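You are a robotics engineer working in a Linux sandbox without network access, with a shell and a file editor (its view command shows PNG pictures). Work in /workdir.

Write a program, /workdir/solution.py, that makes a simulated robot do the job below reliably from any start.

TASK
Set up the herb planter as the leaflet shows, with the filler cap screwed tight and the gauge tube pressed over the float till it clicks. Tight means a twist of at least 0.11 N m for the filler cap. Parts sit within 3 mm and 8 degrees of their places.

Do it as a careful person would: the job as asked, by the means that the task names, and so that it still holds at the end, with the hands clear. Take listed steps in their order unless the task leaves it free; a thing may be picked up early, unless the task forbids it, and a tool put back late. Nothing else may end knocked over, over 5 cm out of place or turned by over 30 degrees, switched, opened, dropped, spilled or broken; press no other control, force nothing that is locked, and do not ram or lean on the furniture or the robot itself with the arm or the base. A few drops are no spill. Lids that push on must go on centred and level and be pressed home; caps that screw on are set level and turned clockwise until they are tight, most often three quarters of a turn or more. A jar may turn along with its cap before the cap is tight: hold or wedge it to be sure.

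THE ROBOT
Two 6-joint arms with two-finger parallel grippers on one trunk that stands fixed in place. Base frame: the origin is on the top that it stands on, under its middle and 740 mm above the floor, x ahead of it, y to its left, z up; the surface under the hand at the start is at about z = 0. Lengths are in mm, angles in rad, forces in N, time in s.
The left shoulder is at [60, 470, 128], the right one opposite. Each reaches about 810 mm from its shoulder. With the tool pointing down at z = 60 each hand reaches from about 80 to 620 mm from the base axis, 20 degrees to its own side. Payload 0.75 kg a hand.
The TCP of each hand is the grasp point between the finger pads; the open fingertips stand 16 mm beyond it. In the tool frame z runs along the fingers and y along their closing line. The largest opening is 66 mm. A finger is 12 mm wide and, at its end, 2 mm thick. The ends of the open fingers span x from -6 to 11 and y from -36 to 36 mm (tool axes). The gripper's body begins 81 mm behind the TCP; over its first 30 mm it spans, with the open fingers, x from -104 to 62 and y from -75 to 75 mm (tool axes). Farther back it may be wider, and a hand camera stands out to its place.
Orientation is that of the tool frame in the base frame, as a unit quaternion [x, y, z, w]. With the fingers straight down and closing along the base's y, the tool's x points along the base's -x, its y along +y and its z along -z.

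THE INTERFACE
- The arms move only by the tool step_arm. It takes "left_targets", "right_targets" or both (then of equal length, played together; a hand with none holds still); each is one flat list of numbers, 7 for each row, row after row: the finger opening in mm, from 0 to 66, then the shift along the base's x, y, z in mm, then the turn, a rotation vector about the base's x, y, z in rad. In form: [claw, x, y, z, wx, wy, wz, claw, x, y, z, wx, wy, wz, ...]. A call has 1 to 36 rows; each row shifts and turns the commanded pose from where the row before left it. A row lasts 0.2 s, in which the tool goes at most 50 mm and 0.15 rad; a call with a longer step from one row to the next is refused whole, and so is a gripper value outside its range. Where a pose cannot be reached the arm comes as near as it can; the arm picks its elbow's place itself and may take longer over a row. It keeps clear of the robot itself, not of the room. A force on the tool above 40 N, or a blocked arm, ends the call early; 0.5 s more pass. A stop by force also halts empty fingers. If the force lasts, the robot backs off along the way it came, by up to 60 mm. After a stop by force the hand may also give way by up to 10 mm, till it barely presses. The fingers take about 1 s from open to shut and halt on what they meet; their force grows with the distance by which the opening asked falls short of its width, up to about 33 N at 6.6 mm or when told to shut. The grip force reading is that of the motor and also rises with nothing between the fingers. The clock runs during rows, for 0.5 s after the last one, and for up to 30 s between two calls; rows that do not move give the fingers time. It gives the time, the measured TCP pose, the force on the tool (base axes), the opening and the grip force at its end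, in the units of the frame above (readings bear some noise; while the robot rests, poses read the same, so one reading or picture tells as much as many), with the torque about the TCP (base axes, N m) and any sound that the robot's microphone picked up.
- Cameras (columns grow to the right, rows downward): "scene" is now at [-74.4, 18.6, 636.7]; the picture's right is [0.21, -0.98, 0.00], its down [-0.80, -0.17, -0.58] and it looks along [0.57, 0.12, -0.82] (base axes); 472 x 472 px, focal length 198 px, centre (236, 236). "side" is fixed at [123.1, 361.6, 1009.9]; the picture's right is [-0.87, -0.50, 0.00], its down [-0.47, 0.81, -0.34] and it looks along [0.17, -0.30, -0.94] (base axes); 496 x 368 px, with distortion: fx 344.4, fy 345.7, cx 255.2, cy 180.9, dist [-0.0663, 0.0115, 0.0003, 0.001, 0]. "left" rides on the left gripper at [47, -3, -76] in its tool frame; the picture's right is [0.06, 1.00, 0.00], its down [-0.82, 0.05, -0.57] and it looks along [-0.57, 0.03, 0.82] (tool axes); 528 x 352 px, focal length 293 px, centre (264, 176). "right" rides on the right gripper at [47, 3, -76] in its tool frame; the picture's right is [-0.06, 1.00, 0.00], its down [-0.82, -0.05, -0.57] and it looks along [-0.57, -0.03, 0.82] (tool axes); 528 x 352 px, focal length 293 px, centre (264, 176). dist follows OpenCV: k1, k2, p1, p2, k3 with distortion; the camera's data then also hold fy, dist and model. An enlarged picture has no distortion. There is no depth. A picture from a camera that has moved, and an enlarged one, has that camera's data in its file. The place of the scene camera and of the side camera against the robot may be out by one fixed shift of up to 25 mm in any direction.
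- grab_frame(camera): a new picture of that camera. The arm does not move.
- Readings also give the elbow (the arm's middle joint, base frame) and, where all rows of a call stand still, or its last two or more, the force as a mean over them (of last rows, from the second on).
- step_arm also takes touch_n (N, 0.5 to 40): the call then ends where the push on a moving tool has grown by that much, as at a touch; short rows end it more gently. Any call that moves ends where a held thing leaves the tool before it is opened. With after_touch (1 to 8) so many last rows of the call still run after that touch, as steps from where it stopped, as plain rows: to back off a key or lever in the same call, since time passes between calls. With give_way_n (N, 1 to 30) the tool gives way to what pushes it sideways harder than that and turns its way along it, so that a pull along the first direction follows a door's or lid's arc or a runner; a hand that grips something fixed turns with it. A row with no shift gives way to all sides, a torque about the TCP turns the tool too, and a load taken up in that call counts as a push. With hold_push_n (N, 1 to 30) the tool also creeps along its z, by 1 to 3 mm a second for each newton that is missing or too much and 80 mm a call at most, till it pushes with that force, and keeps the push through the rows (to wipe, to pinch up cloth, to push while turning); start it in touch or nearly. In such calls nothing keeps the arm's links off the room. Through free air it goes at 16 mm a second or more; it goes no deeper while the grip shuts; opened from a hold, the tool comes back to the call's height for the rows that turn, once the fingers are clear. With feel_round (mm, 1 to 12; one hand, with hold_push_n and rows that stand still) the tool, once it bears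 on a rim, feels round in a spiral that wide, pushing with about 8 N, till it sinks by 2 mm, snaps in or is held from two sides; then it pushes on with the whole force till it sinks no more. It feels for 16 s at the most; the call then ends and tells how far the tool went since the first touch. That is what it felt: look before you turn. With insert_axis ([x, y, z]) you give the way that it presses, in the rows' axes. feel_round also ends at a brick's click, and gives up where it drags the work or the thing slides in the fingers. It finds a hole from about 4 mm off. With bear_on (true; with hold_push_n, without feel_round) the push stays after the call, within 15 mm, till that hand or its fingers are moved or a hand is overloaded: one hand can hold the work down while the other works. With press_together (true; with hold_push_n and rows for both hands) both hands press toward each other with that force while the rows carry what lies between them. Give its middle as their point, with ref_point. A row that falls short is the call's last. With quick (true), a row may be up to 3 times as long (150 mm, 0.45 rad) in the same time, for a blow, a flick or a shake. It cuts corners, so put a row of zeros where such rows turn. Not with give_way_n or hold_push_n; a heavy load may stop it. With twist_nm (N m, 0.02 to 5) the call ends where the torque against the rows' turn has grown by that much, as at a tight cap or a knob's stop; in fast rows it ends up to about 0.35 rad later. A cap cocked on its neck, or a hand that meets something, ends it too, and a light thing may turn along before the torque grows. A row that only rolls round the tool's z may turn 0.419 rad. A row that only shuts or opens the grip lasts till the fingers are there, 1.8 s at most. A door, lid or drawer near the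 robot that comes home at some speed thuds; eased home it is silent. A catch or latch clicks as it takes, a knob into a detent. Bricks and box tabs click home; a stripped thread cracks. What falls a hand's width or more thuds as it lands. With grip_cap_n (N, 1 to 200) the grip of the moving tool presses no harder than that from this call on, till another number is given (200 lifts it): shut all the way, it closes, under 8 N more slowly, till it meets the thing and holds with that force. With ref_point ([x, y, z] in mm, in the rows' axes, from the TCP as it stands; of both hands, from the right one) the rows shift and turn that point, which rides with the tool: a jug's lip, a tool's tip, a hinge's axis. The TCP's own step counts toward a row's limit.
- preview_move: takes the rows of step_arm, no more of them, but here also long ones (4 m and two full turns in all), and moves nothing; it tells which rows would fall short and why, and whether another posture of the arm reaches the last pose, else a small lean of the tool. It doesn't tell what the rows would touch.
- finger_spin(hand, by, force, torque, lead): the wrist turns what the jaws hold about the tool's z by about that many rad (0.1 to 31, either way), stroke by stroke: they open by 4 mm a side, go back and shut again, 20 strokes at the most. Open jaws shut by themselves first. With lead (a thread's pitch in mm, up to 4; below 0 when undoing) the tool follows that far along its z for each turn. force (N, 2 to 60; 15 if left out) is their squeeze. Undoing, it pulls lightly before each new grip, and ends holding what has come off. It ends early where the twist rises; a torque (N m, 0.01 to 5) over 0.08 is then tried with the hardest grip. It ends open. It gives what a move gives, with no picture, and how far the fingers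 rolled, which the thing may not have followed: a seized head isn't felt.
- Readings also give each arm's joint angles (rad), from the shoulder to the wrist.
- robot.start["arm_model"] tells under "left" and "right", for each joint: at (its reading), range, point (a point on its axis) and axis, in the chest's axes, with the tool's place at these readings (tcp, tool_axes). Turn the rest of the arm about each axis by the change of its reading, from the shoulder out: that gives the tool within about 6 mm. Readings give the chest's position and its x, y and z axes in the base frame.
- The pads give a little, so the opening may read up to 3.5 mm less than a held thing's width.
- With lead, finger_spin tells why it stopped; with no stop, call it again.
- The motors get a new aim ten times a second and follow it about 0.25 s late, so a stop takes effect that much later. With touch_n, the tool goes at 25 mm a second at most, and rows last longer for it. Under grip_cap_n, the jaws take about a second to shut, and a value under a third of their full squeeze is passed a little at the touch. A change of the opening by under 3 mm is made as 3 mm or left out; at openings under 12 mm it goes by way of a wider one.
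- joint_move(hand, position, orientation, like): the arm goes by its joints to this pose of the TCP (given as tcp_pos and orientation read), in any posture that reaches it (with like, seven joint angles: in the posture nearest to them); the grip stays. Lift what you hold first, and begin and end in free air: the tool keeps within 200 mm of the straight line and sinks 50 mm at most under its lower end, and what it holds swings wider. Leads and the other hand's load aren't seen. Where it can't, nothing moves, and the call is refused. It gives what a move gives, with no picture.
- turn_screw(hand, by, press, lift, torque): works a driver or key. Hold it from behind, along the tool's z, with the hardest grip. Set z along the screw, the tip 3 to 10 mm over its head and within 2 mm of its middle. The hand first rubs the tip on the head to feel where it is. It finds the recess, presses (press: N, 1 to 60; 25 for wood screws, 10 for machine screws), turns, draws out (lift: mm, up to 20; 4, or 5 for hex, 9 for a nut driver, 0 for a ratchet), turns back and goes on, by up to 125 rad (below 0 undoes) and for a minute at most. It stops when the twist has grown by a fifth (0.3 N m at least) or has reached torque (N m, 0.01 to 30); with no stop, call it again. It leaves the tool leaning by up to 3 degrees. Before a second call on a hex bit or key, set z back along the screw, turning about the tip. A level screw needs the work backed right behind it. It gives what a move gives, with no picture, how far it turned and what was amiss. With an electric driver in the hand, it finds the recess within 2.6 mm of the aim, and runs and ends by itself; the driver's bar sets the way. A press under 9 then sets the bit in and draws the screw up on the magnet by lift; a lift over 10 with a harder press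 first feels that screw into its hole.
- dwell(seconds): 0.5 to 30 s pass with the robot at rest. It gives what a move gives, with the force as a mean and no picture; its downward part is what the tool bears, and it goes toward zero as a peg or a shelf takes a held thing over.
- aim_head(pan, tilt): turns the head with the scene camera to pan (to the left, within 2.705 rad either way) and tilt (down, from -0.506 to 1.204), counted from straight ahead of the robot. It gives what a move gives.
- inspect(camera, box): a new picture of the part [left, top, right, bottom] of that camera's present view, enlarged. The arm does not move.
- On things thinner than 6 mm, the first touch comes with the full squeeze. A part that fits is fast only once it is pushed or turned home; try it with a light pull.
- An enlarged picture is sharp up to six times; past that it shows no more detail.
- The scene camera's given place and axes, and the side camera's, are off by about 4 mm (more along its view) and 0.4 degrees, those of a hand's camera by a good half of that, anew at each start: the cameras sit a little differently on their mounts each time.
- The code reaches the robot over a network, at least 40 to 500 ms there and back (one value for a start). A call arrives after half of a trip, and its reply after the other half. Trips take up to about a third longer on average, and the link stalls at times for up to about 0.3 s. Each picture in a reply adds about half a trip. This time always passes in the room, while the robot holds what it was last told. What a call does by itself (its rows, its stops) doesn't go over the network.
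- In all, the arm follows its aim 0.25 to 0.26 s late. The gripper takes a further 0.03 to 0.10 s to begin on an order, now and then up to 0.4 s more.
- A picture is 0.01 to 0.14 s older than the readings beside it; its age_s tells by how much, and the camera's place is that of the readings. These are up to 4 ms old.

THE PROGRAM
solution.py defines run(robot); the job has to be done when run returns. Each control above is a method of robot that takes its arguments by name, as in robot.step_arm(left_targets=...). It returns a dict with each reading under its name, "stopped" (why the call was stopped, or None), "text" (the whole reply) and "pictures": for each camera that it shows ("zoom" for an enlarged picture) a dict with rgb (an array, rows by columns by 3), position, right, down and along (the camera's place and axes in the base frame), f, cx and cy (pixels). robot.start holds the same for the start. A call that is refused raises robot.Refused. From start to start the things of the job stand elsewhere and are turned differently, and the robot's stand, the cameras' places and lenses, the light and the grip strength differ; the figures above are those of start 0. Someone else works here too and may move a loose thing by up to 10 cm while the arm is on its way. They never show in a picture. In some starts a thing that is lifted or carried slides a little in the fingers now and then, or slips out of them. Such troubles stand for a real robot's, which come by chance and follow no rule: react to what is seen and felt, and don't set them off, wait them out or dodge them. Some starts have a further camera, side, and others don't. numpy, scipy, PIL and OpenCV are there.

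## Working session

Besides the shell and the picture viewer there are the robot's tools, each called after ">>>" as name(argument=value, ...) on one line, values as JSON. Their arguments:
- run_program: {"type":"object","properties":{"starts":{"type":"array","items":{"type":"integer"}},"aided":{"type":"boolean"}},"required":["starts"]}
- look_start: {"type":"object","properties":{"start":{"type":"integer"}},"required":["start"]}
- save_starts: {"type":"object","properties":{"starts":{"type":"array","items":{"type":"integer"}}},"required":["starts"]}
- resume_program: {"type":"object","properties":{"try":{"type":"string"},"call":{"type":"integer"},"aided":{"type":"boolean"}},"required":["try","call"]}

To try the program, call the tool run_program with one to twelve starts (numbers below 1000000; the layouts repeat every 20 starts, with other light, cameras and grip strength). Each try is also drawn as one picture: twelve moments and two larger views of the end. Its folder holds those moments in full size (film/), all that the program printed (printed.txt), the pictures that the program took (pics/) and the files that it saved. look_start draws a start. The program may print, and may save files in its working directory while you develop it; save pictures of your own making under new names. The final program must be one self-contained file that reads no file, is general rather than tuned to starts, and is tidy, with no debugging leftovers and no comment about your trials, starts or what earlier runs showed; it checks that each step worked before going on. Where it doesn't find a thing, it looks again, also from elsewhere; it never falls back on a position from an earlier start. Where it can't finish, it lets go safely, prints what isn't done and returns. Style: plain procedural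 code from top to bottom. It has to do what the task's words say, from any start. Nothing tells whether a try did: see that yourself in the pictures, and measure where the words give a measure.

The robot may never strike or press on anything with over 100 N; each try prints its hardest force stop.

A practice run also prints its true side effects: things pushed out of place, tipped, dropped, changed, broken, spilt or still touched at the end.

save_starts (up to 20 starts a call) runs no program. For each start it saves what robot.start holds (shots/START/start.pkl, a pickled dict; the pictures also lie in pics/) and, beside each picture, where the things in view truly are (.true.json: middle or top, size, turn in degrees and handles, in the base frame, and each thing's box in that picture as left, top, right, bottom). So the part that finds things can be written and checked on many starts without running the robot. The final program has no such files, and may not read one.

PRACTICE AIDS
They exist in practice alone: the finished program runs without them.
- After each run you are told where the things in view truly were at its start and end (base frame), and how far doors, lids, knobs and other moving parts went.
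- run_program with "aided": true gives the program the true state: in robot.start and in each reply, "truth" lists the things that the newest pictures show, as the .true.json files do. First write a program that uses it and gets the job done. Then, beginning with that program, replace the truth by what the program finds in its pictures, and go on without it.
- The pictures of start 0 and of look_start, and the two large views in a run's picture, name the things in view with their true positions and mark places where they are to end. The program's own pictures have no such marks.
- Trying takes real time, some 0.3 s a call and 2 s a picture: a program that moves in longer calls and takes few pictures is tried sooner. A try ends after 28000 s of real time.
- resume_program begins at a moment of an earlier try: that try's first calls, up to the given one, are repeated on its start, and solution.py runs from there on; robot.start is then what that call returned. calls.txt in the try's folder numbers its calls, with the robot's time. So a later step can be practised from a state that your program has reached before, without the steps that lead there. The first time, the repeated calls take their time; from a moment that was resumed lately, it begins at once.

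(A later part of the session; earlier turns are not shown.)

```bash
cd /workdir; mkdir -p dev; cat > dev/mont.py <<'E'
import sys, cv2, numpy as np
def mont(files, cols, out, scale=1.0):
    ims=[cv2.imread(f) if isinstance(f,str) else f for f in files]
    ims=[cv2.resize(i,None,fx=scale,fy=scale,interpolation=cv2.INTER_AREA if scale<1 else cv2.INTER_CUBIC) for i in ims]
    h=max(i.shape[0] for i in ims); w=max(i.shape[1] for i in ims)
    rows=(len(ims)+cols-1)//cols
    M=np.zeros((rows*h,cols*w,3),np.uint8)
    for k,i in enumerate(ims):
        M[k//cols*h:k//cols*h+i.shape[0],k%cols*w:k%cols*w+i.shape[1]]=i
        if isinstance(files[k],str): cv2.putText(M,files[k][-28:],(k%cols*w+2,k//cols*h+i.shape[0]-4),0,0.4,(0,255,255),1)
    cv2.imwrite(out,M)
if __name__=='__main__':
    mont(sys.argv[4:],int(sys.argv[2]),sys.argv[1],float(sys.argv[3]))
E
python3 dev/mont.py /tmp/m.png 4 1 shots/{0,1,2,3,4,5,6,7}/pics/000_scene.png
python3 - <<'E'
import json,pickle,glob
for s in range(20):
    st=pickle.load(open(f'shots/{s}/start.pkl','rb'))
    T={}
    for f in glob.glob(f'shots/{s}/pics/*.true.json'):
        for t in json.load(open(f))['things']: T[(t['name'],tuple(t['centre']))]=t
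    print(s,list(st['pictures']),st['left_tcp_pos'],st['right_tcp_pos'],st['head pan, tilt'],st['pictures']['scene']['position'],st['pictures']['scene']['f'],st['pictures']['left']['f'])
    for k in sorted(T): print('    ',k[0],T[k]['centre'],T[k]['size'],T[k]['yaw'],T[k]['foot_top_z'])
E
```

```text
0 ['scene', 'right', 'left', 'side'] [345.1, 70.9, 233.0] [346.8, -319.7, 298.3] [0.215, 0.953] [-74.4  18.6 636.7] 197.8 292.6
     blue parsley marker [442.0, 480.0, 45.0] [38.0, 6.0, 80.0] -90.0 [5.0, 85.0]
     blue parsley pot [273.0, 383.0, 35.0] [49.0, 49.0, 60.0] -90.0 [5.0, 65.0]
     filler cap [282.0, -251.0, 13.0] [32.0, 32.0, 16.0] -98.0 [5.0, 22.0]
     gauge tube [450.0, -276.0, 38.0] [22.0, 22.0, 66.0] -98.0 [5.0, 71.0]
     grey parts tray [358.0, 424.0, 10.0] [200.0, 260.0, 19.0] -90.0 [0.0, 19.0]
     grey parts tray [374.0, -209.0, 8.0] [200.0, 260.0, 15.0] -98.0 [0.0, 15.0]
     herb planter [397.0, 97.0, 35.0] [290.0, 112.0, 70.0] 109.0 [0.0, 70.0]
     orange basil marker [272.0, 478.0, 45.0] [38.0, 6.0, 80.0] -90.0 [5.0, 85.0]
     orange basil pot [358.0, 384.0, 35.0] [49.0, 49.0, 60.0] -90.0 [5.0, 65.0]
     planter leaflet [629.0, 114.0, 133.0] [420.0, 193.0, 265.0] -90.0 [0.0, 265.0]
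     red-tipped float [366.0, -263.0, 35.0] [16.0, 16.0, 59.0] -98.0 [5.0, 64.0]
     small cloche [296.0, -157.0, 37.0] [57.0, 57.0, 64.0] -98.0 [5.0, 69.0]
     small cloche [380.0, -169.0, 37.0] [57.0, 57.0, 64.0] -98.0 [5.0, 69.0]
     small cloche [464.0, -182.0, 37.0] [57.0, 57.0, 64.0] -98.0 [5.0, 69.0]
     yellow chives marker [357.0, 479.0, 45.0] [38.0, 6.0, 80.0] -90.0 [5.0, 85.0]
     yellow chives pot [443.0, 385.0, 35.0] [49.0, 49.0, 60.0] -90.0 [5.0, 65.0]
1 ['scene', 'right', 'left', 'side'] [341.8, 83.9, 232.1] [353.3, -221.1, 233.0] [0.215, 0.934] [-72.9  19.  638.4] 231.3 292.6
     blue parsley marker [442.0, 469.0, 45.0] [38.0, 6.0, 80.0] -84.0 [5.0, 85.0]
     blue parsley pot [284.0, 356.0, 35.0] [49.0, 49.0, 60.0] -84.0 [5.0, 65.0]
     filler cap [282.0, -250.0, 13.0] [32.0, 32.0, 16.0] -94.0 [5.0, 22.0]
     gauge tube [452.0, -261.0, 38.0] [22.0, 22.0, 66.0] -94.0 [5.0, 71.0]
     grey parts tray [364.0, 405.0, 10.0] [200.0, 260.0, 19.0] -84.0 [0.0, 19.0]
     grey parts tray [371.0, -201.0, 8.0] [200.0, 260.0, 15.0] -94.0 [0.0, 15.0]
     herb planter [370.0, 114.0, 35.0] [290.0, 112.0, 70.0] -96.0 [0.0, 70.0]
     orange basil marker [273.0, 450.0, 45.0] [38.0, 6.0, 80.0] -84.0 [5.0, 85.0]
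     orange basil pot [368.0, 365.0, 35.0] [49.0, 49.0, 60.0] -84.0 [5.0, 65.0]
     planter leaflet [621.0, 96.0, 133.0] [420.0, 193.0, 265.0] -90.0 [0.0, 265.0]
     red-tipped float [367.0, -256.0, 35.0] [16.0, 16.0, 59.0] -94.0 [5.0, 64.0]
     small cloche [289.0, -155.0, 37.0] [57.0, 57.0, 64.0] -94.0 [5.0, 69.0]
     small cloche [373.0, -161.0, 37.0] [57.0, 57.0, 64.0] -94.0 [5.0, 69.0]
     small cloche [458.0, -167.0, 37.0] [57.0, 57.0, 64.0] -94.0 [5.0, 69.0]
     yellow chives marker [358.0, 460.0, 45.0] [38.0, 6.0, 80.0] -84.0 [5.0, 85.0]
     yellow chives pot [453.0, 374.0, 35.0] [49.0, 49.0, 60.0] -84.0 [5.0, 65.0]
2 ['scene', 'right', 'left', 'side'] [286.3, 29.1, 233.5] [286.6, -207.5, 288.4] [0.223, 0.864] [-67.9  20.8 644.8] 179.0 292.6
     blue parsley marker [454.0, 435.0, 45.0] [38.0, 6.0, 80.0] -93.0 [5.0, 85.0]
     blue parsley pot [279.0, 349.0, 35.0] [49.0, 49.0, 60.0] -93.0 [5.0, 65.0]
     filler cap [295.0, -267.0, 13.0] [32.0, 32.0, 16.0] -91.0 [5.0, 22.0]
     gauge tube [465.0, -271.0, 38.0] [22.0, 22.0, 66.0] -91.0 [5.0, 71.0]
     grey parts tray [366.0, 384.0, 10.0] [200.0, 260.0, 19.0] -93.0 [0.0, 19.0]
     grey parts tray [381.0, -214.0, 8.0] [200.0, 260.0, 15.0] -91.0 [0.0, 15.0]
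     herb planter [363.0, 149.0, 35.0] [290.0, 112.0, 70.0] 163.0 [0.0, 70.0]
     orange basil marker [284.0, 444.0, 45.0] [38.0, 6.0, 80.0] -93.0 [5.0, 85.0]
     orange basil pot [364.0, 344.0, 35.0] [49.0, 49.0, 60.0] -93.0 [5.0, 65.0]
     planter leaflet [630.0, 100.0, 133.0] [420.0, 193.0, 265.0] -90.0 [0.0, 265.0]
     red-tipped float [380.0, -269.0, 35.0] [16.0, 16.0, 59.0] -91.0 [5.0, 64.0]
     small cloche [297.0, -172.0, 37.0] [57.0, 57.0, 64.0] -91.0 [5.0, 69.0]
     small cloche [382.0, -174.0, 37.0] [57.0, 57.0, 64.0] -91.0 [5.0, 69.0]
     small cloche [467.0, -176.0, 37.0] [57.0, 57.0, 64.0] -91.0 [5.0, 69.0]
     yellow chives marker [369.0, 439.0, 45.0] [38.0, 6.0, 80.0] -93.0 [5.0, 85.0]
     yellow chives pot [449.0, 340.0, 35.0] [49.0, 49.0, 60.0] -93.0 [5.0, 65.0]
3 ['scene', 'right', 'left', 'side'] [344.8, 72.0, 232.7] [272.6, -225.3, 311.8] [0.213, 1.098] [-86.5  15.9 625. ] 176.4 292.6
     blue parsley marker [456.0, 440.0, 45.0] [38.0, 6.0, 80.0] -92.0 [5.0, 85.0]
     blue parsley pot [283.0, 351.0, 35.0] [49.0, 49.0, 60.0] -92.0 [5.0, 65.0]
     filler cap [275.0, -245.0, 13.0] [32.0, 32.0, 16.0] -90.0 [5.0, 22.0]
     gauge tube [445.0, -245.0, 38.0] [22.0, 22.0, 66.0] -90.0 [5.0, 71.0]
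     grey parts tray [360.0, -190.0, 8.0] [200.0, 260.0, 15.0] -90.0 [0.0, 15.0]
     grey parts tray [369.0, 388.0, 10.0] [200.0, 260.0, 19.0] -92.0 [0.0, 19.0]
     herb planter [387.0, 110.0, 35.0] [290.0, 112.0, 70.0] -98.0 [0.0, 70.0]
     orange basil marker [286.0, 446.0, 45.0] [38.0, 6.0, 80.0] -92.0 [5.0, 85.0]
     orange basil pot [368.0, 348.0, 35.0] [49.0, 49.0, 60.0] -92.0 [5.0, 65.0]
     planter leaflet [621.0, 138.0, 133.0] [420.0, 193.0, 265.0] -88.0 [0.0, 265.0]
     red-tipped float [360.0, -245.0, 35.0] [16.0, 16.0, 59.0] -90.0 [5.0, 64.0]
     small cloche [275.0, -150.0, 37.0] [57.0, 57.0, 64.0] -90.0 [5.0, 69.0]
     small cloche [360.0, -150.0, 37.0] [57.0, 57.0, 64.0] -90.0 [5.0, 69.0]
     small cloche [445.0, -150.0, 37.0] [57.0, 57.0, 64.0] -90.0 [5.0, 69.0]
     yellow chives marker [371.0, 443.0, 45.0] [38.0, 6.0, 80.0] -92.0 [5.0, 85.0]
     yellow chives pot [453.0, 345.0, 35.0] [49.0, 49.0, 60.0] -92.0 [5.0, 65.0]
4 ['scene', 'right', 'left', 'side'] [342.0, 84.9, 232.9] [387.6, -304.4, 261.0] [0.148, 1.148] [-90.2  10.4 621.2] 179.8 292.6
     blue parsley marker [440.0, 457.0, 45.0] [38.0, 6.0, 80.0] -88.0 [5.0, 85.0]
     blue parsley pot [273.0, 356.0, 35.0] [49.0, 49.0, 60.0] -88.0 [5.0, 65.0]
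     filler cap [275.0, -245.0, 13.0] [32.0, 32.0, 16.0] -90.0 [5.0, 22.0]
     gauge tube [445.0, -245.0, 38.0] [22.0, 22.0, 66.0] -90.0 [5.0, 71.0]
     grey parts tray [357.0, 399.0, 10.0] [200.0, 260.0, 19.0] -88.0 [0.0, 19.0]
     grey parts tray [360.0, -190.0, 8.0] [200.0, 260.0, 15.0] -90.0 [0.0, 15.0]
     herb planter [296.0, 159.0, 35.0] [290.0, 112.0, 70.0] -162.0 [0.0, 70.0]
     orange basil marker [270.0, 451.0, 45.0] [38.0, 6.0, 80.0] -88.0 [5.0, 85.0]
     orange basil pot [358.0, 359.0, 35.0] [49.0, 49.0, 60.0] -88.0 [5.0, 65.0]
     planter leaflet [615.0, 164.0, 133.0] [420.0, 193.0, 265.0] -88.0 [0.0, 265.0]
     red-tipped float [360.0, -245.0, 35.0] [16.0, 16.0, 59.0] -90.0 [5.0, 64.0]
     small cloche [275.0, -150.0, 37.0] [57.0, 57.0, 64.0] -90.0 [5.0, 69.0]
     small cloche [360.0, -150.0, 37.0] [57.0, 57.0, 64.0] -90.0 [5.0, 69.0]
     small cloche [445.0, -150.0, 37.0] [57.0, 57.0, 64.0] -90.0 [5.0, 69.0]
     yellow chives marker [355.0, 454.0, 45.0] [38.0, 6.0, 80.0] -88.0 [5.0, 85.0]
     yellow chives pot [443.0, 362.0, 35.0] [49.0, 49.0, 60.0] -88.0 [5.0, 65.0]
5 ['scene', 'right', 'left', 'side'] [373.4, 654.1, 223.5] [287.3, -205.9, 292.6] [0.211, 1.033] [-80.8  17.  629.9] 244.8 292.6
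     blue parsley marker [455.0, 435.0, 45.0] [38.0, 6.0, 80.0] -93.0 [5.0, 85.0]
     blue parsley pot [281.0, 350.0, 35.0] [49.0, 49.0, 60.0] -93.0 [5.0, 65.0]
     filler cap [275.0, -245.0, 13.0] [32.0, 32.0, 16.0] -90.0 [5.0, 22.0]
     gauge tube [445.0, -245.0, 38.0] [22.0, 22.0, 66.0] -90.0 [5.0, 71.0]
     grey parts tray [360.0, -190.0, 8.0] [200.0, 260.0, 15.0] -90.0 [0.0, 15.0]
     grey parts tray [368.0, 385.0, 10.0] [200.0, 260.0, 19.0] -93.0 [0.0, 19.0]
     herb planter [291.0, 127.0, 35.0] [290.0, 112.0, 70.0] -7.0 [0.0, 70.0]
     orange basil marker [286.0, 445.0, 45.0] [38.0, 6.0, 80.0] -93.0 [5.0, 85.0]
     orange basil pot [365.0, 345.0, 35.0] [49.0, 49.0, 60.0] -93.0 [5.0, 65.0]
     red-tipped float [360.0, -245.0, 35.0] [16.0, 16.0, 59.0] -90.0 [5.0, 64.0]
     small cloche [275.0, -150.0, 37.0] [57.0, 57.0, 64.0] -90.0 [5.0, 69.0]
     small cloche [360.0, -150.0, 37.0] [57.0, 57.0, 64.0] -90.0 [5.0, 69.0]
     small cloche [445.0, -150.0, 37.0] [57.0, 57.0, 64.0] -90.0 [5.0, 69.0]
     yellow chives marker [371.0, 440.0, 45.0] [38.0, 6.0, 80.0] -93.0 [5.0, 85.0]
     yellow chives pot [450.0, 340.0, 35.0] [49.0, 49.0, 60.0] -93.0 [5.0, 65.0]
6 ['scene', 'right', 'left', 'side'] [383.5, 635.0, 220.2] [326.7, -260.8, 278.7] [0.211, 0.962] [-74.9  18.2 636. ] 218.4 292.6
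     blue parsley marker [456.0, 462.0, 45.0] [38.0, 6.0, 80.0] -95.0 [5.0, 85.0]
     blue parsley pot [278.0, 384.0, 35.0] [49.0, 49.0, 60.0] -95.0 [5.0, 65.0]
     filler cap [286.0, -275.0, 13.0] [32.0, 32.0, 16.0] -95.0 [5.0, 22.0]
     gauge tube [456.0, -291.0, 38.0] [22.0, 22.0, 66.0] -95.0 [5.0, 71.0]
     grey parts tray [366.0, 416.0, 10.0] [200.0, 260.0, 19.0] -95.0 [0.0, 19.0]
     grey parts tray [376.0, -228.0, 8.0] [200.0, 260.0, 15.0] -95.0 [0.0, 15.0]
     herb planter [348.0, 116.0, 35.0] [290.0, 112.0, 70.0] -86.0 [0.0, 70.0]
     orange basil marker [287.0, 478.0, 45.0] [38.0, 6.0, 80.0] -95.0 [5.0, 85.0]
     orange basil pot [362.0, 376.0, 35.0] [49.0, 49.0, 60.0] -95.0 [5.0, 65.0]
     red-tipped float [371.0, -283.0, 35.0] [16.0, 16.0, 59.0] -95.0 [5.0, 64.0]
     small cloche [295.0, -180.0, 37.0] [57.0, 57.0, 64.0] -95.0 [5.0, 69.0]
     small cloche [380.0, -188.0, 37.0] [57.0, 57.0, 64.0] -95.0 [5.0, 69.0]
     small cloche [465.0, -196.0, 37.0] [57.0, 57.0, 64.0] -95.0 [5.0, 69.0]
     yellow chives marker [371.0, 470.0, 45.0] [38.0, 6.0, 80.0] -95.0 [5.0, 85.0]
     yellow chives pot [447.0, 368.0, 35.0] [49.0, 49.0, 60.0] -95.0 [5.0, 65.0]
7 ['scene', 'right', 'left', 'side'] [342.4, 83.9, 233.1] [357.8, -214.4, 234.8] [0.213, 1.075] [-84.5  16.3 626.6] 235.3 292.6
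     blue parsley marker [443.0, 455.0, 45.0] [38.0, 6.0, 80.0] -89.0 [5.0, 85.0]
     blue parsley pot [275.0, 356.0, 35.0] [49.0, 49.0, 60.0] -89.0 [5.0, 65.0]
     filler cap [275.0, -245.0, 13.0] [32.0, 32.0, 16.0] -90.0 [5.0, 22.0]
     gauge tube [445.0, -245.0, 38.0] [22.0, 22.0, 66.0] -90.0 [5.0, 71.0]
     grey parts tray [359.0, 398.0, 10.0] [200.0, 260.0, 19.0] -89.0 [0.0, 19.0]
     grey parts tray [360.0, -190.0, 8.0] [200.0, 260.0, 15.0] -90.0 [0.0, 15.0]
     herb planter [293.0, 181.0, 35.0] [290.0, 112.0, 70.0] -2.0 [0.0, 70.0]
     orange basil marker [273.0, 451.0, 45.0] [38.0, 6.0, 80.0] -89.0 [5.0, 85.0]
     orange basil pot [360.0, 358.0, 35.0] [49.0, 49.0, 60.0] -89.0 [5.0, 65.0]
     planter leaflet [610.0, 122.0, 133.0] [420.0, 193.0, 265.0] -89.0 [0.0, 265.0]
     red-tipped float [360.0, -245.0, 35.0] [16.0, 16.0, 59.0] -90.0 [5.0, 64.0]
     small cloche [275.0, -150.0, 37.0] [57.0, 57.0, 64.0] -90.0 [5.0, 69.0]
     small cloche [360.0, -150.0, 37.0] [57.0, 57.0, 64.0] -90.0 [5.0, 69.0]
     small cloche [445.0, -150.0, 37.0] [57.0, 57.0, 64.0] -90.0 [5.0, 69.0]
     yellow chives marker [358.0, 453.0, 45.0] [38.0, 6.0, 80.0] -89.0 [5.0, 85.0]
     yellow chives pot [445.0, 360.0, 35.0] [49.0, 49.0, 60.0] -89.0 [5.0, 65.0]
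8 ['scene', 'right', 'left', 'side'] [394.9, 469.9, 227.8] [363.0, -331.4, 233.7] [0.192, 0.995] [-77.3  16.  633.1] 229.8 292.6
     blue parsley marker [402.0, 428.0, 45.0] [38.0, 6.0, 80.0] -87.0 [5.0, 85.0]
     blue parsley pot [237.0, 325.0, 35.0] [49.0, 49.0, 60.0] -87.0 [5.0, 65.0]
     filler cap [244.0, -279.0, 13.0] [32.0, 32.0, 16.0] -89.0 [5.0, 22.0]
     gauge tube [413.0, -277.0, 38.0] [22.0, 22.0, 66.0] -89.0 [5.0, 71.0]
     grey parts tray [320.0, 369.0, 10.0] [200.0, 260.0, 19.0] -87.0 [0.0, 19.0]
     grey parts tray [328.0, -223.0, 8.0] [200.0, 260.0, 15.0] -89.0 [0.0, 15.0]
     herb planter [312.0, 92.0, 35.0] [290.0, 112.0, 70.0] -83.0 [0.0, 70.0]
     orange basil marker [233.0, 420.0, 45.0] [38.0, 6.0, 80.0] -87.0 [5.0, 85.0]
     orange basil pot [322.0, 329.0, 35.0] [49.0, 49.0, 60.0] -87.0 [5.0, 65.0]
     planter leaflet [582.0, 101.0, 133.0] [420.0, 193.0, 265.0] -90.0 [0.0, 265.0]
     red-tipped float [328.0, -278.0, 35.0] [16.0, 16.0, 59.0] -89.0 [5.0, 64.0]
     small cloche [242.0, -184.0, 37.0] [57.0, 57.0, 64.0] -89.0 [5.0, 69.0]
     small cloche [327.0, -183.0, 37.0] [57.0, 57.0, 64.0] -89.0 [5.0, 69.0]
     small cloche [412.0, -182.0, 37.0] [57.0, 57.0, 64.0] -89.0 [5.0, 69.0]
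     yellow chives marker [318.0, 424.0, 45.0] [38.0, 6.0, 80.0] -87.0 [5.0, 85.0]
     yellow chives pot [407.0, 333.0, 35.0] [49.0, 49.0, 60.0] -87.0 [5.0, 65.0]
9 ['scene', 'right', 'left', 'side'] [379.9, 642.2, 223.6] [330.7, -255.3, 276.3] [0.201, 0.969] [-75.3  17.2 635.4] 241.2 292.6
     blue parsley marker [452.0, 459.0, 45.0] [38.0, 6.0, 80.0] -92.0 [5.0, 85.0]
     blue parsley pot [279.0, 369.0, 35.0] [49.0, 49.0, 60.0] -92.0 [5.0, 65.0]
     filler cap [277.0, -251.0, 13.0] [32.0, 32.0, 16.0] -92.0 [5.0, 22.0]
     gauge tube [446.0, -255.0, 38.0] [22.0, 22.0, 66.0] -92.0 [5.0, 71.0]
     grey parts tray [363.0, -198.0, 8.0] [200.0, 260.0, 15.0] -92.0 [0.0, 15.0]
     grey parts tray [366.0, 406.0, 10.0] [200.0, 260.0, 19.0] -92.0 [0.0, 19.0]
     herb planter [381.0, 84.0, 35.0] [290.0, 112.0, 70.0] -92.0 [0.0, 70.0]
     orange basil marker [282.0, 464.0, 45.0] [38.0, 6.0, 80.0] -92.0 [5.0, 85.0]
     orange basil pot [364.0, 366.0, 35.0] [49.0, 49.0, 60.0] -92.0 [5.0, 65.0]
     planter leaflet [635.0, 19.0, 133.0] [420.0, 193.0, 265.0] -89.0 [0.0, 265.0]
     red-tipped float [361.0, -253.0, 35.0] [16.0, 16.0, 59.0] -92.0 [5.0, 64.0]
     small cloche [279.0, -156.0, 37.0] [57.0, 57.0, 64.0] -92.0 [5.0, 69.0]
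     small cloche [364.0, -158.0, 37.0] [57.0, 57.0, 64.0] -92.0 [5.0, 69.0]
     small cloche [449.0, -160.0, 37.0] [57.0, 57.0, 64.0] -92.0 [5.0, 69.0]
     yellow chives marker [367.0, 461.0, 45.0] [38.0, 6.0, 80.0] -92.0 [5.0, 85.0]
     yellow chives pot [449.0, 364.0, 35.0] [49.0, 49.0, 60.0] -92.0 [5.0, 65.0]
10 ['scene', 'right', 'left', 'side'] [347.7, 56.3, 231.6] [323.5, -263.1, 262.6] [0.218, 0.815] [-64.4  21.1 649.6] 203.4 292.6
     blue parsley marker [442.0, 479.0, 45.0] [38.0, 6.0, 80.0] -89.0 [5.0, 85.0]
     blue parsley pot [274.0, 381.0, 35.0] [49.0, 49.0, 60.0] -89.0 [5.0, 65.0]
     filler cap [276.0, -272.0, 13.0] [32.0, 32.0, 16.0] -89.0 [5.0, 22.0]
     gauge tube [446.0, -269.0, 38.0] [22.0, 22.0, 66.0] -89.0 [5.0, 71.0]
     grey parts tray [358.0, 423.0, 10.0] [200.0, 260.0, 19.0] -89.0 [0.0, 19.0]
     grey parts tray [360.0, -215.0, 8.0] [200.0, 260.0, 15.0] -89.0 [0.0, 15.0]
     herb planter [369.0, 110.0, 35.0] [290.0, 112.0, 70.0] -104.0 [0.0, 70.0]
     orange basil marker [272.0, 476.0, 45.0] [38.0, 6.0, 80.0] -89.0 [5.0, 85.0]
     orange basil pot [359.0, 383.0, 35.0] [49.0, 49.0, 60.0] -89.0 [5.0, 65.0]
     planter leaflet [626.0, 96.0, 133.0] [420.0, 193.0, 265.0] -93.0 [0.0, 265.0]
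     red-tipped float [361.0, -270.0, 35.0] [16.0, 16.0, 59.0] -89.0 [5.0, 64.0]
     small cloche [275.0, -177.0, 37.0] [57.0, 57.0, 64.0] -89.0 [5.0, 69.0]
     small cloche [360.0, -175.0, 37.0] [57.0, 57.0, 64.0] -89.0 [5.0, 69.0]
     small cloche [445.0, -174.0, 37.0] [57.0, 57.0, 64.0] -89.0 [5.0, 69.0]
     yellow chives marker [357.0, 478.0, 45.0] [38.0, 6.0, 80.0] -89.0 [5.0, 85.0]
     yellow chives pot [444.0, 384.0, 35.0] [49.0, 49.0, 60.0] -89.0 [5.0, 65.0]
11 ['scene', 'right', 'left', 'side'] [282.1, 59.2, 281.0] [383.5, -252.2, 233.2] [0.218, 0.997] [-78.   18.3 632.9] 200.5 292.6
     blue parsley marker [404.0, 449.0, 45.0] [38.0, 6.0, 80.0] -89.0 [5.0, 85.0]
     blue parsley pot [236.0, 350.0, 35.0] [49.0, 49.0, 60.0] -89.0 [5.0, 65.0]
     filler cap [225.0, -245.0, 13.0] [32.0, 32.0, 16.0] -90.0 [5.0, 22.0]
     gauge tube [395.0, -245.0, 38.0] [22.0, 22.0, 66.0] -90.0 [5.0, 71.0]
     grey parts tray [310.0, -190.0, 8.0] [200.0, 260.0, 15.0] -90.0 [0.0, 15.0]
     grey parts tray [320.0, 392.0, 10.0] [200.0, 260.0, 19.0] -89.0 [0.0, 19.0]
     herb planter [326.0, 110.0, 35.0] [290.0, 112.0, 70.0] -76.0 [0.0, 70.0]
     orange basil marker [234.0, 445.0, 45.0] [38.0, 6.0, 80.0] -89.0 [5.0, 85.0]
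     orange basil pot [321.0, 352.0, 35.0] [49.0, 49.0, 60.0] -89.0 [5.0, 65.0]
     planter leaflet [575.0, 133.0, 133.0] [420.0, 193.0, 265.0] -92.0 [0.0, 265.0]
     red-tipped float [310.0, -245.0, 35.0] [16.0, 16.0, 59.0] -90.0 [5.0, 64.0]
     small cloche [225.0, -150.0, 37.0] [57.0, 57.0, 64.0] -90.0 [5.0, 69.0]
     small cloche [310.0, -150.0, 37.0] [57.0, 57.0, 64.0] -90.0 [5.0, 69.0]
     small cloche [395.0, -150.0, 37.0] [57.0, 57.0, 64.0] -90.0 [5.0, 69.0]
     yellow chives marker [319.0, 447.0, 45.0] [38.0, 6.0, 80.0] -89.0 [5.0, 85.0]
     yellow chives pot [406.0, 354.0, 35.0] [49.0, 49.0, 60.0] -89.0 [5.0, 65.0]
12 ['scene', 'right', 'left', 'side'] [396.2, 469.7, 260.9] [316.5, -380.6, 265.2] [0.099, 1.127] [-87.9   7.2 622.7] 222.1 292.6
     blue parsley marker [389.0, 415.0, 45.0] [38.0, 6.0, 80.0] -84.0 [5.0, 85.0]
     blue parsley pot [229.0, 304.0, 35.0] [49.0, 49.0, 60.0] -84.0 [5.0, 65.0]
     filler cap [247.0, -317.0, 13.0] [32.0, 32.0, 16.0] -92.0 [5.0, 22.0]
     gauge tube [417.0, -322.0, 38.0] [22.0, 22.0, 66.0] -92.0 [5.0, 71.0]
     grey parts tray [310.0, 352.0, 10.0] [200.0, 260.0, 19.0] -84.0 [0.0, 19.0]
     grey parts tray [334.0, -265.0, 8.0] [200.0, 260.0, 15.0] -92.0 [0.0, 15.0]
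     herb planter [334.0, 60.0, 35.0] [290.0, 112.0, 70.0] -79.0 [0.0, 70.0]
     orange basil marker [220.0, 398.0, 45.0] [38.0, 6.0, 80.0] -84.0 [5.0, 85.0]
     orange basil pot [314.0, 312.0, 35.0] [49.0, 49.0, 60.0] -84.0 [5.0, 65.0]
     red-tipped float [332.0, -320.0, 35.0] [16.0, 16.0, 59.0] -92.0 [5.0, 64.0]
     small cloche [250.0, -222.0, 37.0] [57.0, 57.0, 64.0] -92.0 [5.0, 69.0]
     small cloche [335.0, -225.0, 37.0] [57.0, 57.0, 64.0] -92.0 [5.0, 69.0]
     small cloche [420.0, -227.0, 37.0] [57.0, 57.0, 64.0] -92.0 [5.0, 69.0]
     yellow chives marker [305.0, 407.0, 45.0] [38.0, 6.0, 80.0] -84.0 [5.0, 85.0]
     yellow chives pot [399.0, 320.0, 35.0] [49.0, 49.0, 60.0] -84.0 [5.0, 65.0]
13 ['scene', 'right', 'left', 'side'] [300.4, 471.2, 318.4] [296.6, -294.8, 323.5] [0.141, 0.941] [-72.2  12.5 637.8] 244.9 292.6
     blue parsley marker [457.0, 428.0, 45.0] [38.0, 6.0, 80.0] -92.0 [5.0, 85.0]
     blue parsley pot [285.0, 337.0, 35.0] [49.0, 49.0, 60.0] -92.0 [5.0, 65.0]
     filler cap [291.0, -328.0, 13.0] [32.0, 32.0, 16.0] -84.0 [5.0, 22.0]
     gauge tube [460.0, -311.0, 38.0] [22.0, 22.0, 66.0] -84.0 [5.0, 71.0]
     grey parts tray [370.0, -265.0, 8.0] [200.0, 260.0, 15.0] -84.0 [0.0, 15.0]
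     grey parts tray [371.0, 375.0, 10.0] [200.0, 260.0, 19.0] -92.0 [0.0, 19.0]
     herb planter [345.0, 120.0, 35.0] [290.0, 112.0, 70.0] 10.0 [0.0, 70.0]
     orange basil marker [287.0, 432.0, 45.0] [38.0, 6.0, 80.0] -92.0 [5.0, 85.0]
     orange basil pot [370.0, 335.0, 35.0] [49.0, 49.0, 60.0] -92.0 [5.0, 65.0]
     red-tipped float [375.0, -320.0, 35.0] [16.0, 16.0, 59.0] -84.0 [5.0, 64.0]
     small cloche [281.0, -234.0, 37.0] [57.0, 57.0, 64.0] -84.0 [5.0, 69.0]
     small cloche [366.0, -225.0, 37.0] [57.0, 57.0, 64.0] -84.0 [5.0, 69.0]
     small cloche [451.0, -217.0, 37.0] [57.0, 57.0, 64.0] -84.0 [5.0, 69.0]
     yellow chives marker [372.0, 430.0, 45.0] [38.0, 6.0, 80.0] -92.0 [5.0, 85.0]
     yellow chives pot [455.0, 333.0, 35.0] [49.0, 49.0, 60.0] -92.0 [5.0, 65.0]
14 ['scene', 'right', 'left', 'side'] [395.8, 470.7, 229.3] [429.3, -357.6, 234.2] [0.143, 0.962] [-73.9  12.4 636. ] 198.6 292.6
     blue parsley marker [451.0, 446.0, 45.0] [38.0, 6.0, 80.0] -89.0 [5.0, 85.0]
     blue parsley pot [282.0, 349.0, 35.0] [49.0, 49.0, 60.0] -89.0 [5.0, 65.0]
     filler cap [284.0, -293.0, 13.0] [32.0, 32.0, 16.0] -87.0 [5.0, 22.0]
     gauge tube [453.0, -283.0, 38.0] [22.0, 22.0, 66.0] -87.0 [5.0, 71.0]
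     grey parts tray [365.0, -233.0, 8.0] [200.0, 260.0, 15.0] -87.0 [0.0, 15.0]
     grey parts tray [366.0, 390.0, 10.0] [200.0, 260.0, 19.0] -89.0 [0.0, 19.0]
     herb planter [322.0, 120.0, 35.0] [290.0, 112.0, 70.0] -4.0 [0.0, 70.0]
     orange basil marker [281.0, 444.0, 45.0] [38.0, 6.0, 80.0] -89.0 [5.0, 85.0]
     orange basil pot [367.0, 350.0, 35.0] [49.0, 49.0, 60.0] -89.0 [5.0, 65.0]
     planter leaflet [633.0, 117.0, 133.0] [420.0, 193.0, 265.0] -90.0 [0.0, 265.0]
     red-tipped float [368.0, -288.0, 35.0] [16.0, 16.0, 59.0] -87.0 [5.0, 64.0]
     small cloche [278.0, -198.0, 37.0] [57.0, 57.0, 64.0] -87.0 [5.0, 69.0]
     small cloche [363.0, -193.0, 37.0] [57.0, 57.0, 64.0] -87.0 [5.0, 69.0]
     small cloche [448.0, -188.0, 37.0] [57.0, 57.0, 64.0] -87.0 [5.0, 69.0]
     yellow chives marker [366.0, 445.0, 45.0] [38.0, 6.0, 80.0] -89.0 [5.0, 85.0]
     yellow chives pot [452.0, 351.0, 35.0] [49.0, 49.0, 60.0] -89.0 [5.0, 65.0]
15 ['scene', 'right', 'left', 'side'] [344.4, 75.7, 232.9] [391.7, -292.8, 234.3] [0.129, 0.909] [-69.6  11.8 640.7] 177.5 292.6
     blue parsley marker [453.0, 460.0, 45.0] [38.0, 6.0, 80.0] -87.0 [5.0, 85.0]
     blue parsley pot [288.0, 357.0, 35.0] [49.0, 49.0, 60.0] -87.0 [5.0, 65.0]
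     filler cap [281.0, -261.0, 13.0] [32.0, 32.0, 16.0] -88.0 [5.0, 22.0]
     gauge tube [451.0, -255.0, 38.0] [22.0, 22.0, 66.0] -88.0 [5.0, 71.0]
     grey parts tray [364.0, -203.0, 8.0] [200.0, 260.0, 15.0] -88.0 [0.0, 15.0]
     grey parts tray [371.0, 401.0, 10.0] [200.0, 260.0, 19.0] -87.0 [0.0, 19.0]
     herb planter [349.0, 167.0, 35.0] [290.0, 112.0, 70.0] 180.0 [0.0, 70.0]
     orange basil marker [283.0, 452.0, 45.0] [38.0, 6.0, 80.0] -87.0 [5.0, 85.0]
     orange basil pot [373.0, 362.0, 35.0] [49.0, 49.0, 60.0] -87.0 [5.0, 65.0]
     planter leaflet [625.0, 71.0, 133.0] [420.0, 193.0, 265.0] -92.0 [0.0, 265.0]
     red-tipped float [366.0, -258.0, 35.0] [16.0, 16.0, 59.0] -88.0 [5.0, 64.0]
     small cloche [278.0, -166.0, 37.0] [57.0, 57.0, 64.0] -88.0 [5.0, 69.0]
     small cloche [363.0, -163.0, 37.0] [57.0, 57.0, 64.0] -88.0 [5.0, 69.0]
     small cloche [447.0, -160.0, 37.0] [57.0, 57.0, 64.0] -88.0 [5.0, 69.0]
     yellow chives marker [368.0, 456.0, 45.0] [38.0, 6.0, 80.0] -87.0 [5.0, 85.0]
     yellow chives pot [458.0, 366.0, 35.0] [49.0, 49.0, 60.0] -87.0 [5.0, 65.0]
16 ['scene', 'right', 'left', 'side'] [345.0, 69.8, 233.1] [327.4, -259.5, 286.1] [0.187, 1.016] [-79.   15.4 631.4] 179.3 292.6
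     blue parsley marker [452.0, 461.0, 45.0] [38.0, 6.0, 80.0] -97.0 [5.0, 85.0]
     blue parsley pot [272.0, 386.0, 35.0] [49.0, 49.0, 60.0] -97.0 [5.0, 65.0]
     filler cap [300.0, -261.0, 13.0] [32.0, 32.0, 16.0] -88.0 [5.0, 22.0]
     gauge tube [469.0, -256.0, 38.0] [22.0, 22.0, 66.0] -88.0 [5.0, 71.0]
     grey parts tray [361.0, 416.0, 10.0] [200.0, 260.0, 19.0] -97.0 [0.0, 19.0]
     grey parts tray [383.0, -204.0, 8.0] [200.0, 260.0, 15.0] -88.0 [0.0, 15.0]
     herb planter [370.0, 99.0, 35.0] [290.0, 112.0, 70.0] -177.0 [0.0, 70.0]
     orange basil marker [283.0, 480.0, 45.0] [38.0, 6.0, 80.0] -97.0 [5.0, 85.0]
     orange basil pot [356.0, 376.0, 35.0] [49.0, 49.0, 60.0] -97.0 [5.0, 65.0]
     planter leaflet [634.0, 135.0, 133.0] [420.0, 193.0, 265.0] -91.0 [0.0, 265.0]
     red-tipped float [384.0, -259.0, 35.0] [16.0, 16.0, 59.0] -88.0 [5.0, 64.0]
     small cloche [296.0, -167.0, 37.0] [57.0, 57.0, 64.0] -88.0 [5.0, 69.0]
     small cloche [381.0, -164.0, 37.0] [57.0, 57.0, 64.0] -88.0 [5.0, 69.0]
     small cloche [466.0, -161.0, 37.0] [57.0, 57.0, 64.0] -88.0 [5.0, 69.0]
     yellow chives marker [367.0, 470.0, 45.0] [38.0, 6.0, 80.0] -97.0 [5.0, 85.0]
     yellow chives pot [441.0, 366.0, 35.0] [49.0, 49.0, 60.0] -97.0 [5.0, 65.0]
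17 ['scene', 'right', 'left', 'side'] [385.1, 631.7, 225.9] [275.7, -221.6, 303.5] [0.208, 1.101] [-86.8  15.4 624.6] 204.6 292.6
     blue parsley marker [403.0, 470.0, 45.0] [38.0, 6.0, 80.0] -87.0 [5.0, 85.0]
     blue parsley pot [239.0, 365.0, 35.0] [49.0, 49.0, 60.0] -87.0 [5.0, 65.0]
     filler cap [232.0, -256.0, 13.0] [32.0, 32.0, 16.0] -89.0 [5.0, 22.0]
     gauge tube [402.0, -252.0, 38.0] [22.0, 22.0, 66.0] -89.0 [5.0, 71.0]
     grey parts tray [316.0, -199.0, 8.0] [200.0, 260.0, 15.0] -89.0 [0.0, 15.0]
     grey parts tray [322.0, 410.0, 10.0] [200.0, 260.0, 19.0] -87.0 [0.0, 19.0]
     herb planter [378.0, 80.0, 35.0] [290.0, 112.0, 70.0] -102.0 [0.0, 70.0]
     orange basil marker [234.0, 460.0, 45.0] [38.0, 6.0, 80.0] -87.0 [5.0, 85.0]
     orange basil pot [324.0, 371.0, 35.0] [49.0, 49.0, 60.0] -87.0 [5.0, 65.0]
     red-tipped float [317.0, -254.0, 35.0] [16.0, 16.0, 59.0] -89.0 [5.0, 64.0]
     small cloche [230.0, -161.0, 37.0] [57.0, 57.0, 64.0] -89.0 [5.0, 69.0]
     small cloche [315.0, -159.0, 37.0] [57.0, 57.0, 64.0] -89.0 [5.0, 69.0]
     small cloche [400.0, -157.0, 37.0] [57.0, 57.0, 64.0] -89.0 [5.0, 69.0]
     yellow chives marker [318.0, 465.0, 45.0] [38.0, 6.0, 80.0] -87.0 [5.0, 85.0]
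     yellow chives pot [409.0, 376.0, 35.0] [49.0, 49.0, 60.0] -87.0 [5.0, 65.0]
18 ['scene', 'right', 'left', 'side'] [396.4, 471.6, 262.8] [260.5, -373.7, 267.4] [-0.031, 1.148] [-89.7  -2.3 621.2] 177.7 292.6
     blue parsley marker [401.0, 367.0, 45.0] [38.0, 6.0, 80.0] -87.0 [5.0, 85.0]
     blue parsley pot [236.0, 264.0, 35.0] [49.0, 49.0, 60.0] -87.0 [5.0, 65.0]
     filler cap [234.0, -359.0, 13.0] [32.0, 32.0, 16.0] -97.0 [5.0, 22.0]
     gauge tube [402.0, -380.0, 38.0] [22.0, 22.0, 66.0] -97.0 [5.0, 71.0]
     grey parts tray [319.0, 308.0, 10.0] [200.0, 260.0, 19.0] -87.0 [0.0, 19.0]
     grey parts tray [325.0, -315.0, 8.0] [200.0, 260.0, 15.0] -97.0 [0.0, 15.0]
     herb planter [332.0, -4.0, 35.0] [290.0, 112.0, 70.0] -97.0 [0.0, 70.0]
     orange basil marker [231.0, 358.0, 45.0] [38.0, 6.0, 80.0] -87.0 [5.0, 85.0]
     orange basil pot [321.0, 268.0, 35.0] [49.0, 49.0, 60.0] -87.0 [5.0, 65.0]
     red-tipped float [318.0, -370.0, 35.0] [16.0, 16.0, 59.0] -97.0 [5.0, 64.0]
     small cloche [245.0, -265.0, 37.0] [57.0, 57.0, 64.0] -97.0 [5.0, 69.0]
     small cloche [330.0, -276.0, 37.0] [57.0, 57.0, 64.0] -97.0 [5.0, 69.0]
     small cloche [414.0, -286.0, 37.0] [57.0, 57.0, 64.0] -97.0 [5.0, 69.0]
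     yellow chives marker [316.0, 363.0, 45.0] [38.0, 6.0, 80.0] -87.0 [5.0, 85.0]
     yellow chives pot [406.0, 272.0, 35.0] [49.0, 49.0, 60.0] -87.0 [5.0, 65.0]
19 ['scene', 'right', 'left', 'side'] [374.2, 652.5, 220.9] [286.9, -206.0, 280.5] [0.243, 1.073] [-84.9  18.6 626.7] 232.1 292.6
     blue parsley marker [455.0, 459.0, 45.0] [38.0, 6.0, 80.0] -95.0 [5.0, 85.0]
     blue parsley pot [278.0, 379.0, 35.0] [49.0, 49.0, 60.0] -95.0 [5.0, 65.0]
     filler cap [280.0, -248.0, 13.0] [32.0, 32.0, 16.0] -91.0 [5.0, 22.0]
     gauge tube [450.0, -251.0, 38.0] [22.0, 22.0, 66.0] -91.0 [5.0, 71.0]
     grey parts tray [366.0, -194.0, 8.0] [200.0, 260.0, 15.0] -91.0 [0.0, 15.0]
     grey parts tray [366.0, 411.0, 10.0] [200.0, 260.0, 19.0] -95.0 [0.0, 19.0]
     herb planter [426.0, 94.0, 35.0] [290.0, 112.0, 70.0] 80.0 [0.0, 70.0]
     orange basil marker [286.0, 473.0, 45.0] [38.0, 6.0, 80.0] -95.0 [5.0, 85.0]
     orange basil pot [363.0, 372.0, 35.0] [49.0, 49.0, 60.0] -95.0 [5.0, 65.0]
     red-tipped float [365.0, -249.0, 35.0] [16.0, 16.0, 59.0] -91.0 [5.0, 64.0]
     small cloche [281.0, -153.0, 37.0] [57.0, 57.0, 64.0] -91.0 [5.0, 69.0]
     small cloche [366.0, -154.0, 37.0] [57.0, 57.0, 64.0] -91.0 [5.0, 69.0]
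     small cloche [451.0, -156.0, 37.0] [57.0, 57.0, 64.0] -91.0 [5.0, 69.0]
     yellow chives marker [371.0, 466.0, 45.0] [38.0, 6.0, 80.0] -95.0 [5.0, 85.0]
     yellow chives pot [447.0, 364.0, 35.0] [49.0, 49.0, 60.0] -95.0 [5.0, 65.0]
```

View /tmp/m.png

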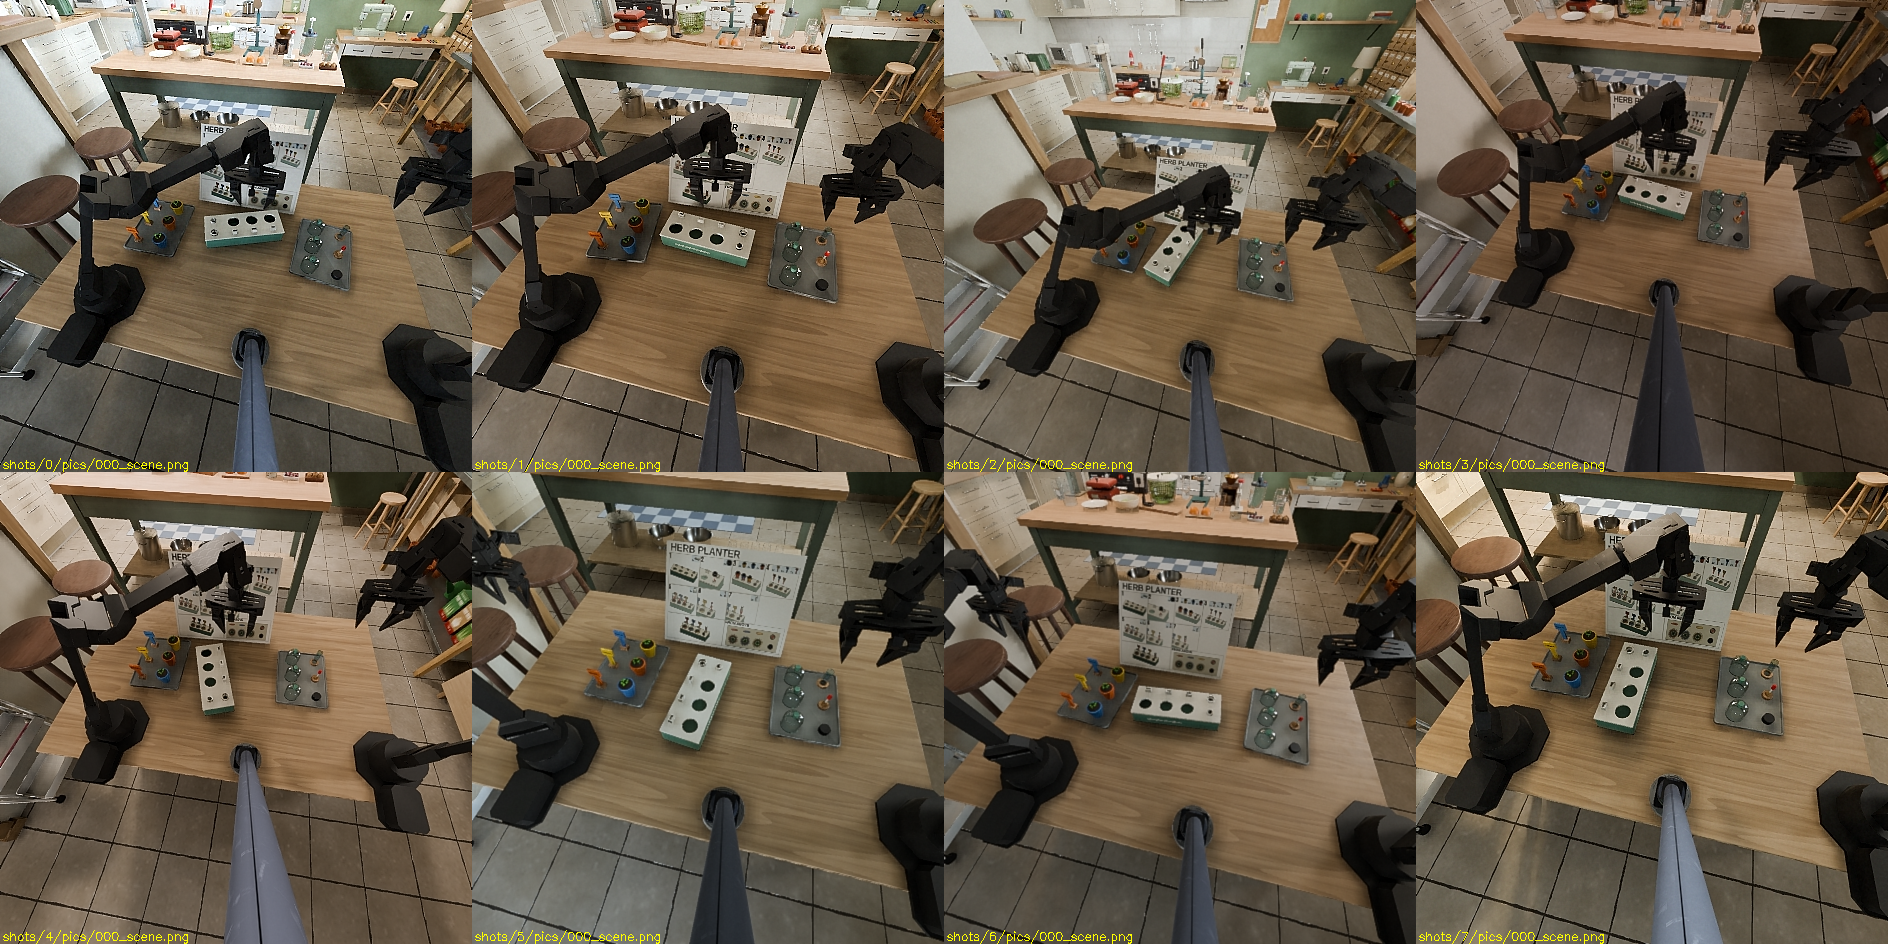

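```bash
cd /workdir; cat > solution.py <<'E'
import numpy as np, cv2
def proj(c,p):
    d=np.array(p,float)-c['position']
    return np.array([c['cx']+c['f']*(d@c['right'])/(d@c['along']),c['cy']+c['f']*(d@c['down'])/(d@c['along'])])
def run(robot):
    c=robot.start['pictures']['scene']
    def z(name,box,cam='scene'):
        r=robot.inspect(camera=cam,box=[int(b) for b in box])
        p=r['pictures']['zoom']
        print(name,box,p['rgb'].shape,{k:v for k,v in p.items() if k!='rgb'},r['text'])
        cv2.imwrite(name+'.png',p['rgb'][:,:,::-1])
    z('all',[185,60,345,195])
    z('a',[190,65,270,135])
    z('b',[255,70,340,140])
    z('c',[188,110,268,180])
    z('d',[245,120,325,190])
    z('pl',[160,175,270,285])
    z('t1',[105,150,200,235])
    z('t2',[290,185,380,280])
E
```

```text
(no output)
```

>>> run_program(starts=[5], aided=true)

```text
start 5: the program ran to its end; ended at 3 s after 8 calls; force stops 0; side effects: none; picture: runs/004_start5/film.png
truly, at the start (base frame, mm): herb planter middle [291.0, 127.0, 35.0], turned -7.0 degrees; orange basil pot middle [365.0, 345.0, 35.0], turned -93.0 degrees; orange basil marker middle [286.0, 445.0, 45.0], turned -93.0 degrees; small cloche middle [445.0, -150.0, 37.0], turned -90.0 degrees; blue parsley pot middle [281.0, 350.0, 35.0], turned -93.0 degrees; blue parsley marker middle [455.0, 435.0, 45.0], turned -93.0 degrees; small cloche middle [360.0, -150.0, 37.0], turned -90.0 degrees; yellow chives pot middle [450.0, 340.0, 35.0], turned -93.0 degrees; yellow chives marker middle [371.0, 440.0, 45.0], turned -93.0 degrees; small cloche middle [275.0, -150.0, 37.0], turned -90.0 degrees; red-tipped float middle [360.0, -245.0, 35.0], turned -90.0 degrees; gauge tube middle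 [445.0, -245.0, 38.0], turned -90.0 degrees; filler cap middle [275.0, -245.0, 13.0], turned -90.0 degrees; grey parts tray middle [360.0, -190.0, 8.0], turned -90.0 degrees; grey parts tray middle [368.0, 385.0, 10.0], turned -93.0 degrees
truly, at the end (base frame, mm): herb planter middle [291.0, 127.0, 35.0], turned -7.0 degrees; orange basil pot middle [365.0, 345.0, 35.0], turned -93.0 degrees; orange basil marker middle [286.0, 445.0, 45.0], turned -93.0 degrees; small cloche middle [445.0, -150.0, 37.0], turned -90.0 degrees; blue parsley pot middle [281.0, 350.0, 35.0], turned -93.0 degrees; blue parsley marker middle [455.0, 435.0, 45.0], turned -93.0 degrees; small cloche middle [360.0, -150.0, 37.0], turned -90.0 degrees; yellow chives pot middle [450.0, 340.0, 35.0], turned -93.0 degrees; yellow chives marker middle [371.0, 440.0, 45.0], turned -93.0 degrees; small cloche middle [275.0, -150.0, 37.0], turned -90.0 degrees; red-tipped float middle [360.0, -245.0, 35.0], turned -90.0 degrees; gauge tube middle [445.0, -245.0, 38.0], turned -90.0 degrees; filler cap middle [275.0, -245.0, 13.0], turned -90.0 degrees; grey parts tray middle [360.0, -190.0, 8.0], turned -90.0 degrees; grey parts tray middle [368.0, 385.0, 10.0], turned -93.0 degrees
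 (472, 472, 3) {'position': array([-80.8,  17. , 629.9]), 'right': array([ 0.2102, -0.9777,  0.    ]), 'down': array([-0.8399, -0.1806, -0.5118]), 'along': array([ 0.5003,  0.1076, -0.8591]), 'f': 722.0, 'cx': 150.4, 'cy': 556.1, 'age_s': 0.05} 2.95 times; it has an f, cx and cy of its own
a [190, 65, 270, 135] (472, 472, 3) {'position': array([-80.8,  17. , 629.9]), 'right': array([ 0.2102, -0.9777,  0.    ]), 'down': array([-0.8399, -0.1806, -0.5118]), 'along': array([ 0.5003,  0.1076, -0.8591]), 'f': 1444.1, 'cx': 271.4, 'cy': 1038.4, 'age_s': 0.049} 5.90 times; it has an f, cx and cy of its own
b [255, 70, 340, 140] (472, 472, 3) {'position': array([-80.8,  17. , 629.9]), 'right': array([ 0.2102, -0.9777,  0.    ]), 'down': array([-0.8399, -0.1806, -0.5118]), 'along': array([ 0.5003,  0.1076, -0.8591]), 'f': 1359.1, 'cx': -105.5, 'cy': 963.4, 'age_s': 0.024} 5.55 times; it has an f, cx and cy of its own
c [188, 110, 268, 180] (472, 472, 3) {'position': array([-80.8,  17. , 629.9]), 'right': array([ 0.2102, -0.9777,  0.    ]), 'down': array([-0.8399, -0.1806, -0.5118]), 'along': array([ 0.5003,  0.1076, -0.8591]), 'f': 1444.1, 'cx': 283.2, 'cy': 772.9, 'age_s': 0.023} 5.90 times; it has an f, cx and cy of its own
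d [245, 120, 325, 190] (472, 472, 3) {'position': array([-80.8,  17. , 629.9]), 'right': array([ 0.2102, -0.9777,  0.    ]), 'down': array([-0.8399, -0.1806, -0.5118]), 'along': array([ 0.5003,  0.1076, -0.8591]), 'f': 1444.1, 'cx': -53.1, 'cy': 713.9, 'age_s': 0.038} 5.90 times; it has an f, cx and cy of its own
pl [160, 175, 270, 285] (472, 472, 3) {'position': array([-80.8,  17. , 629.9]), 'right': array([ 0.2102, -0.9777,  0.    ]), 'down': array([-0.8399, -0.1806, -0.5118]), 'along': array([ 0.5003,  0.1076, -0.8591]), 'f': 1050.2, 'cx': 326.1, 'cy': 261.7, 'age_s': 0.053} 4.29 times; it has an f, cx and cy of its own
t1 [105, 150, 200, 235] (472, 472, 3) {'position': array([-80.8,  17. , 629.9]), 'right': array([ 0.2102, -0.9777,  0.    ]), 'down': array([-0.8399, -0.1806, -0.5118]), 'along': array([ 0.5003,  0.1076, -0.8591]), 'f': 1216.1, 'cx': 650.9, 'cy': 452.1, 'age_s': 0.025} 4.97 times; it has an f, cx and cy of its own
t2 [290, 185, 380, 280] (472, 472, 3) {'position': array([-80.8,  17. , 629.9]), 'right': array([ 0.2102, -0.9777,  0.    ]), 'down': array([-0.8399, -0.1806, -0.5118]), 'along': array([ 0.5003,  0.1076, -0.8591]), 'f': 1216.1, 'cx': -255.9, 'cy': 253.4, 'age_s': 0.024} 4.97 times; it has an f, cx and cy of its own
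```

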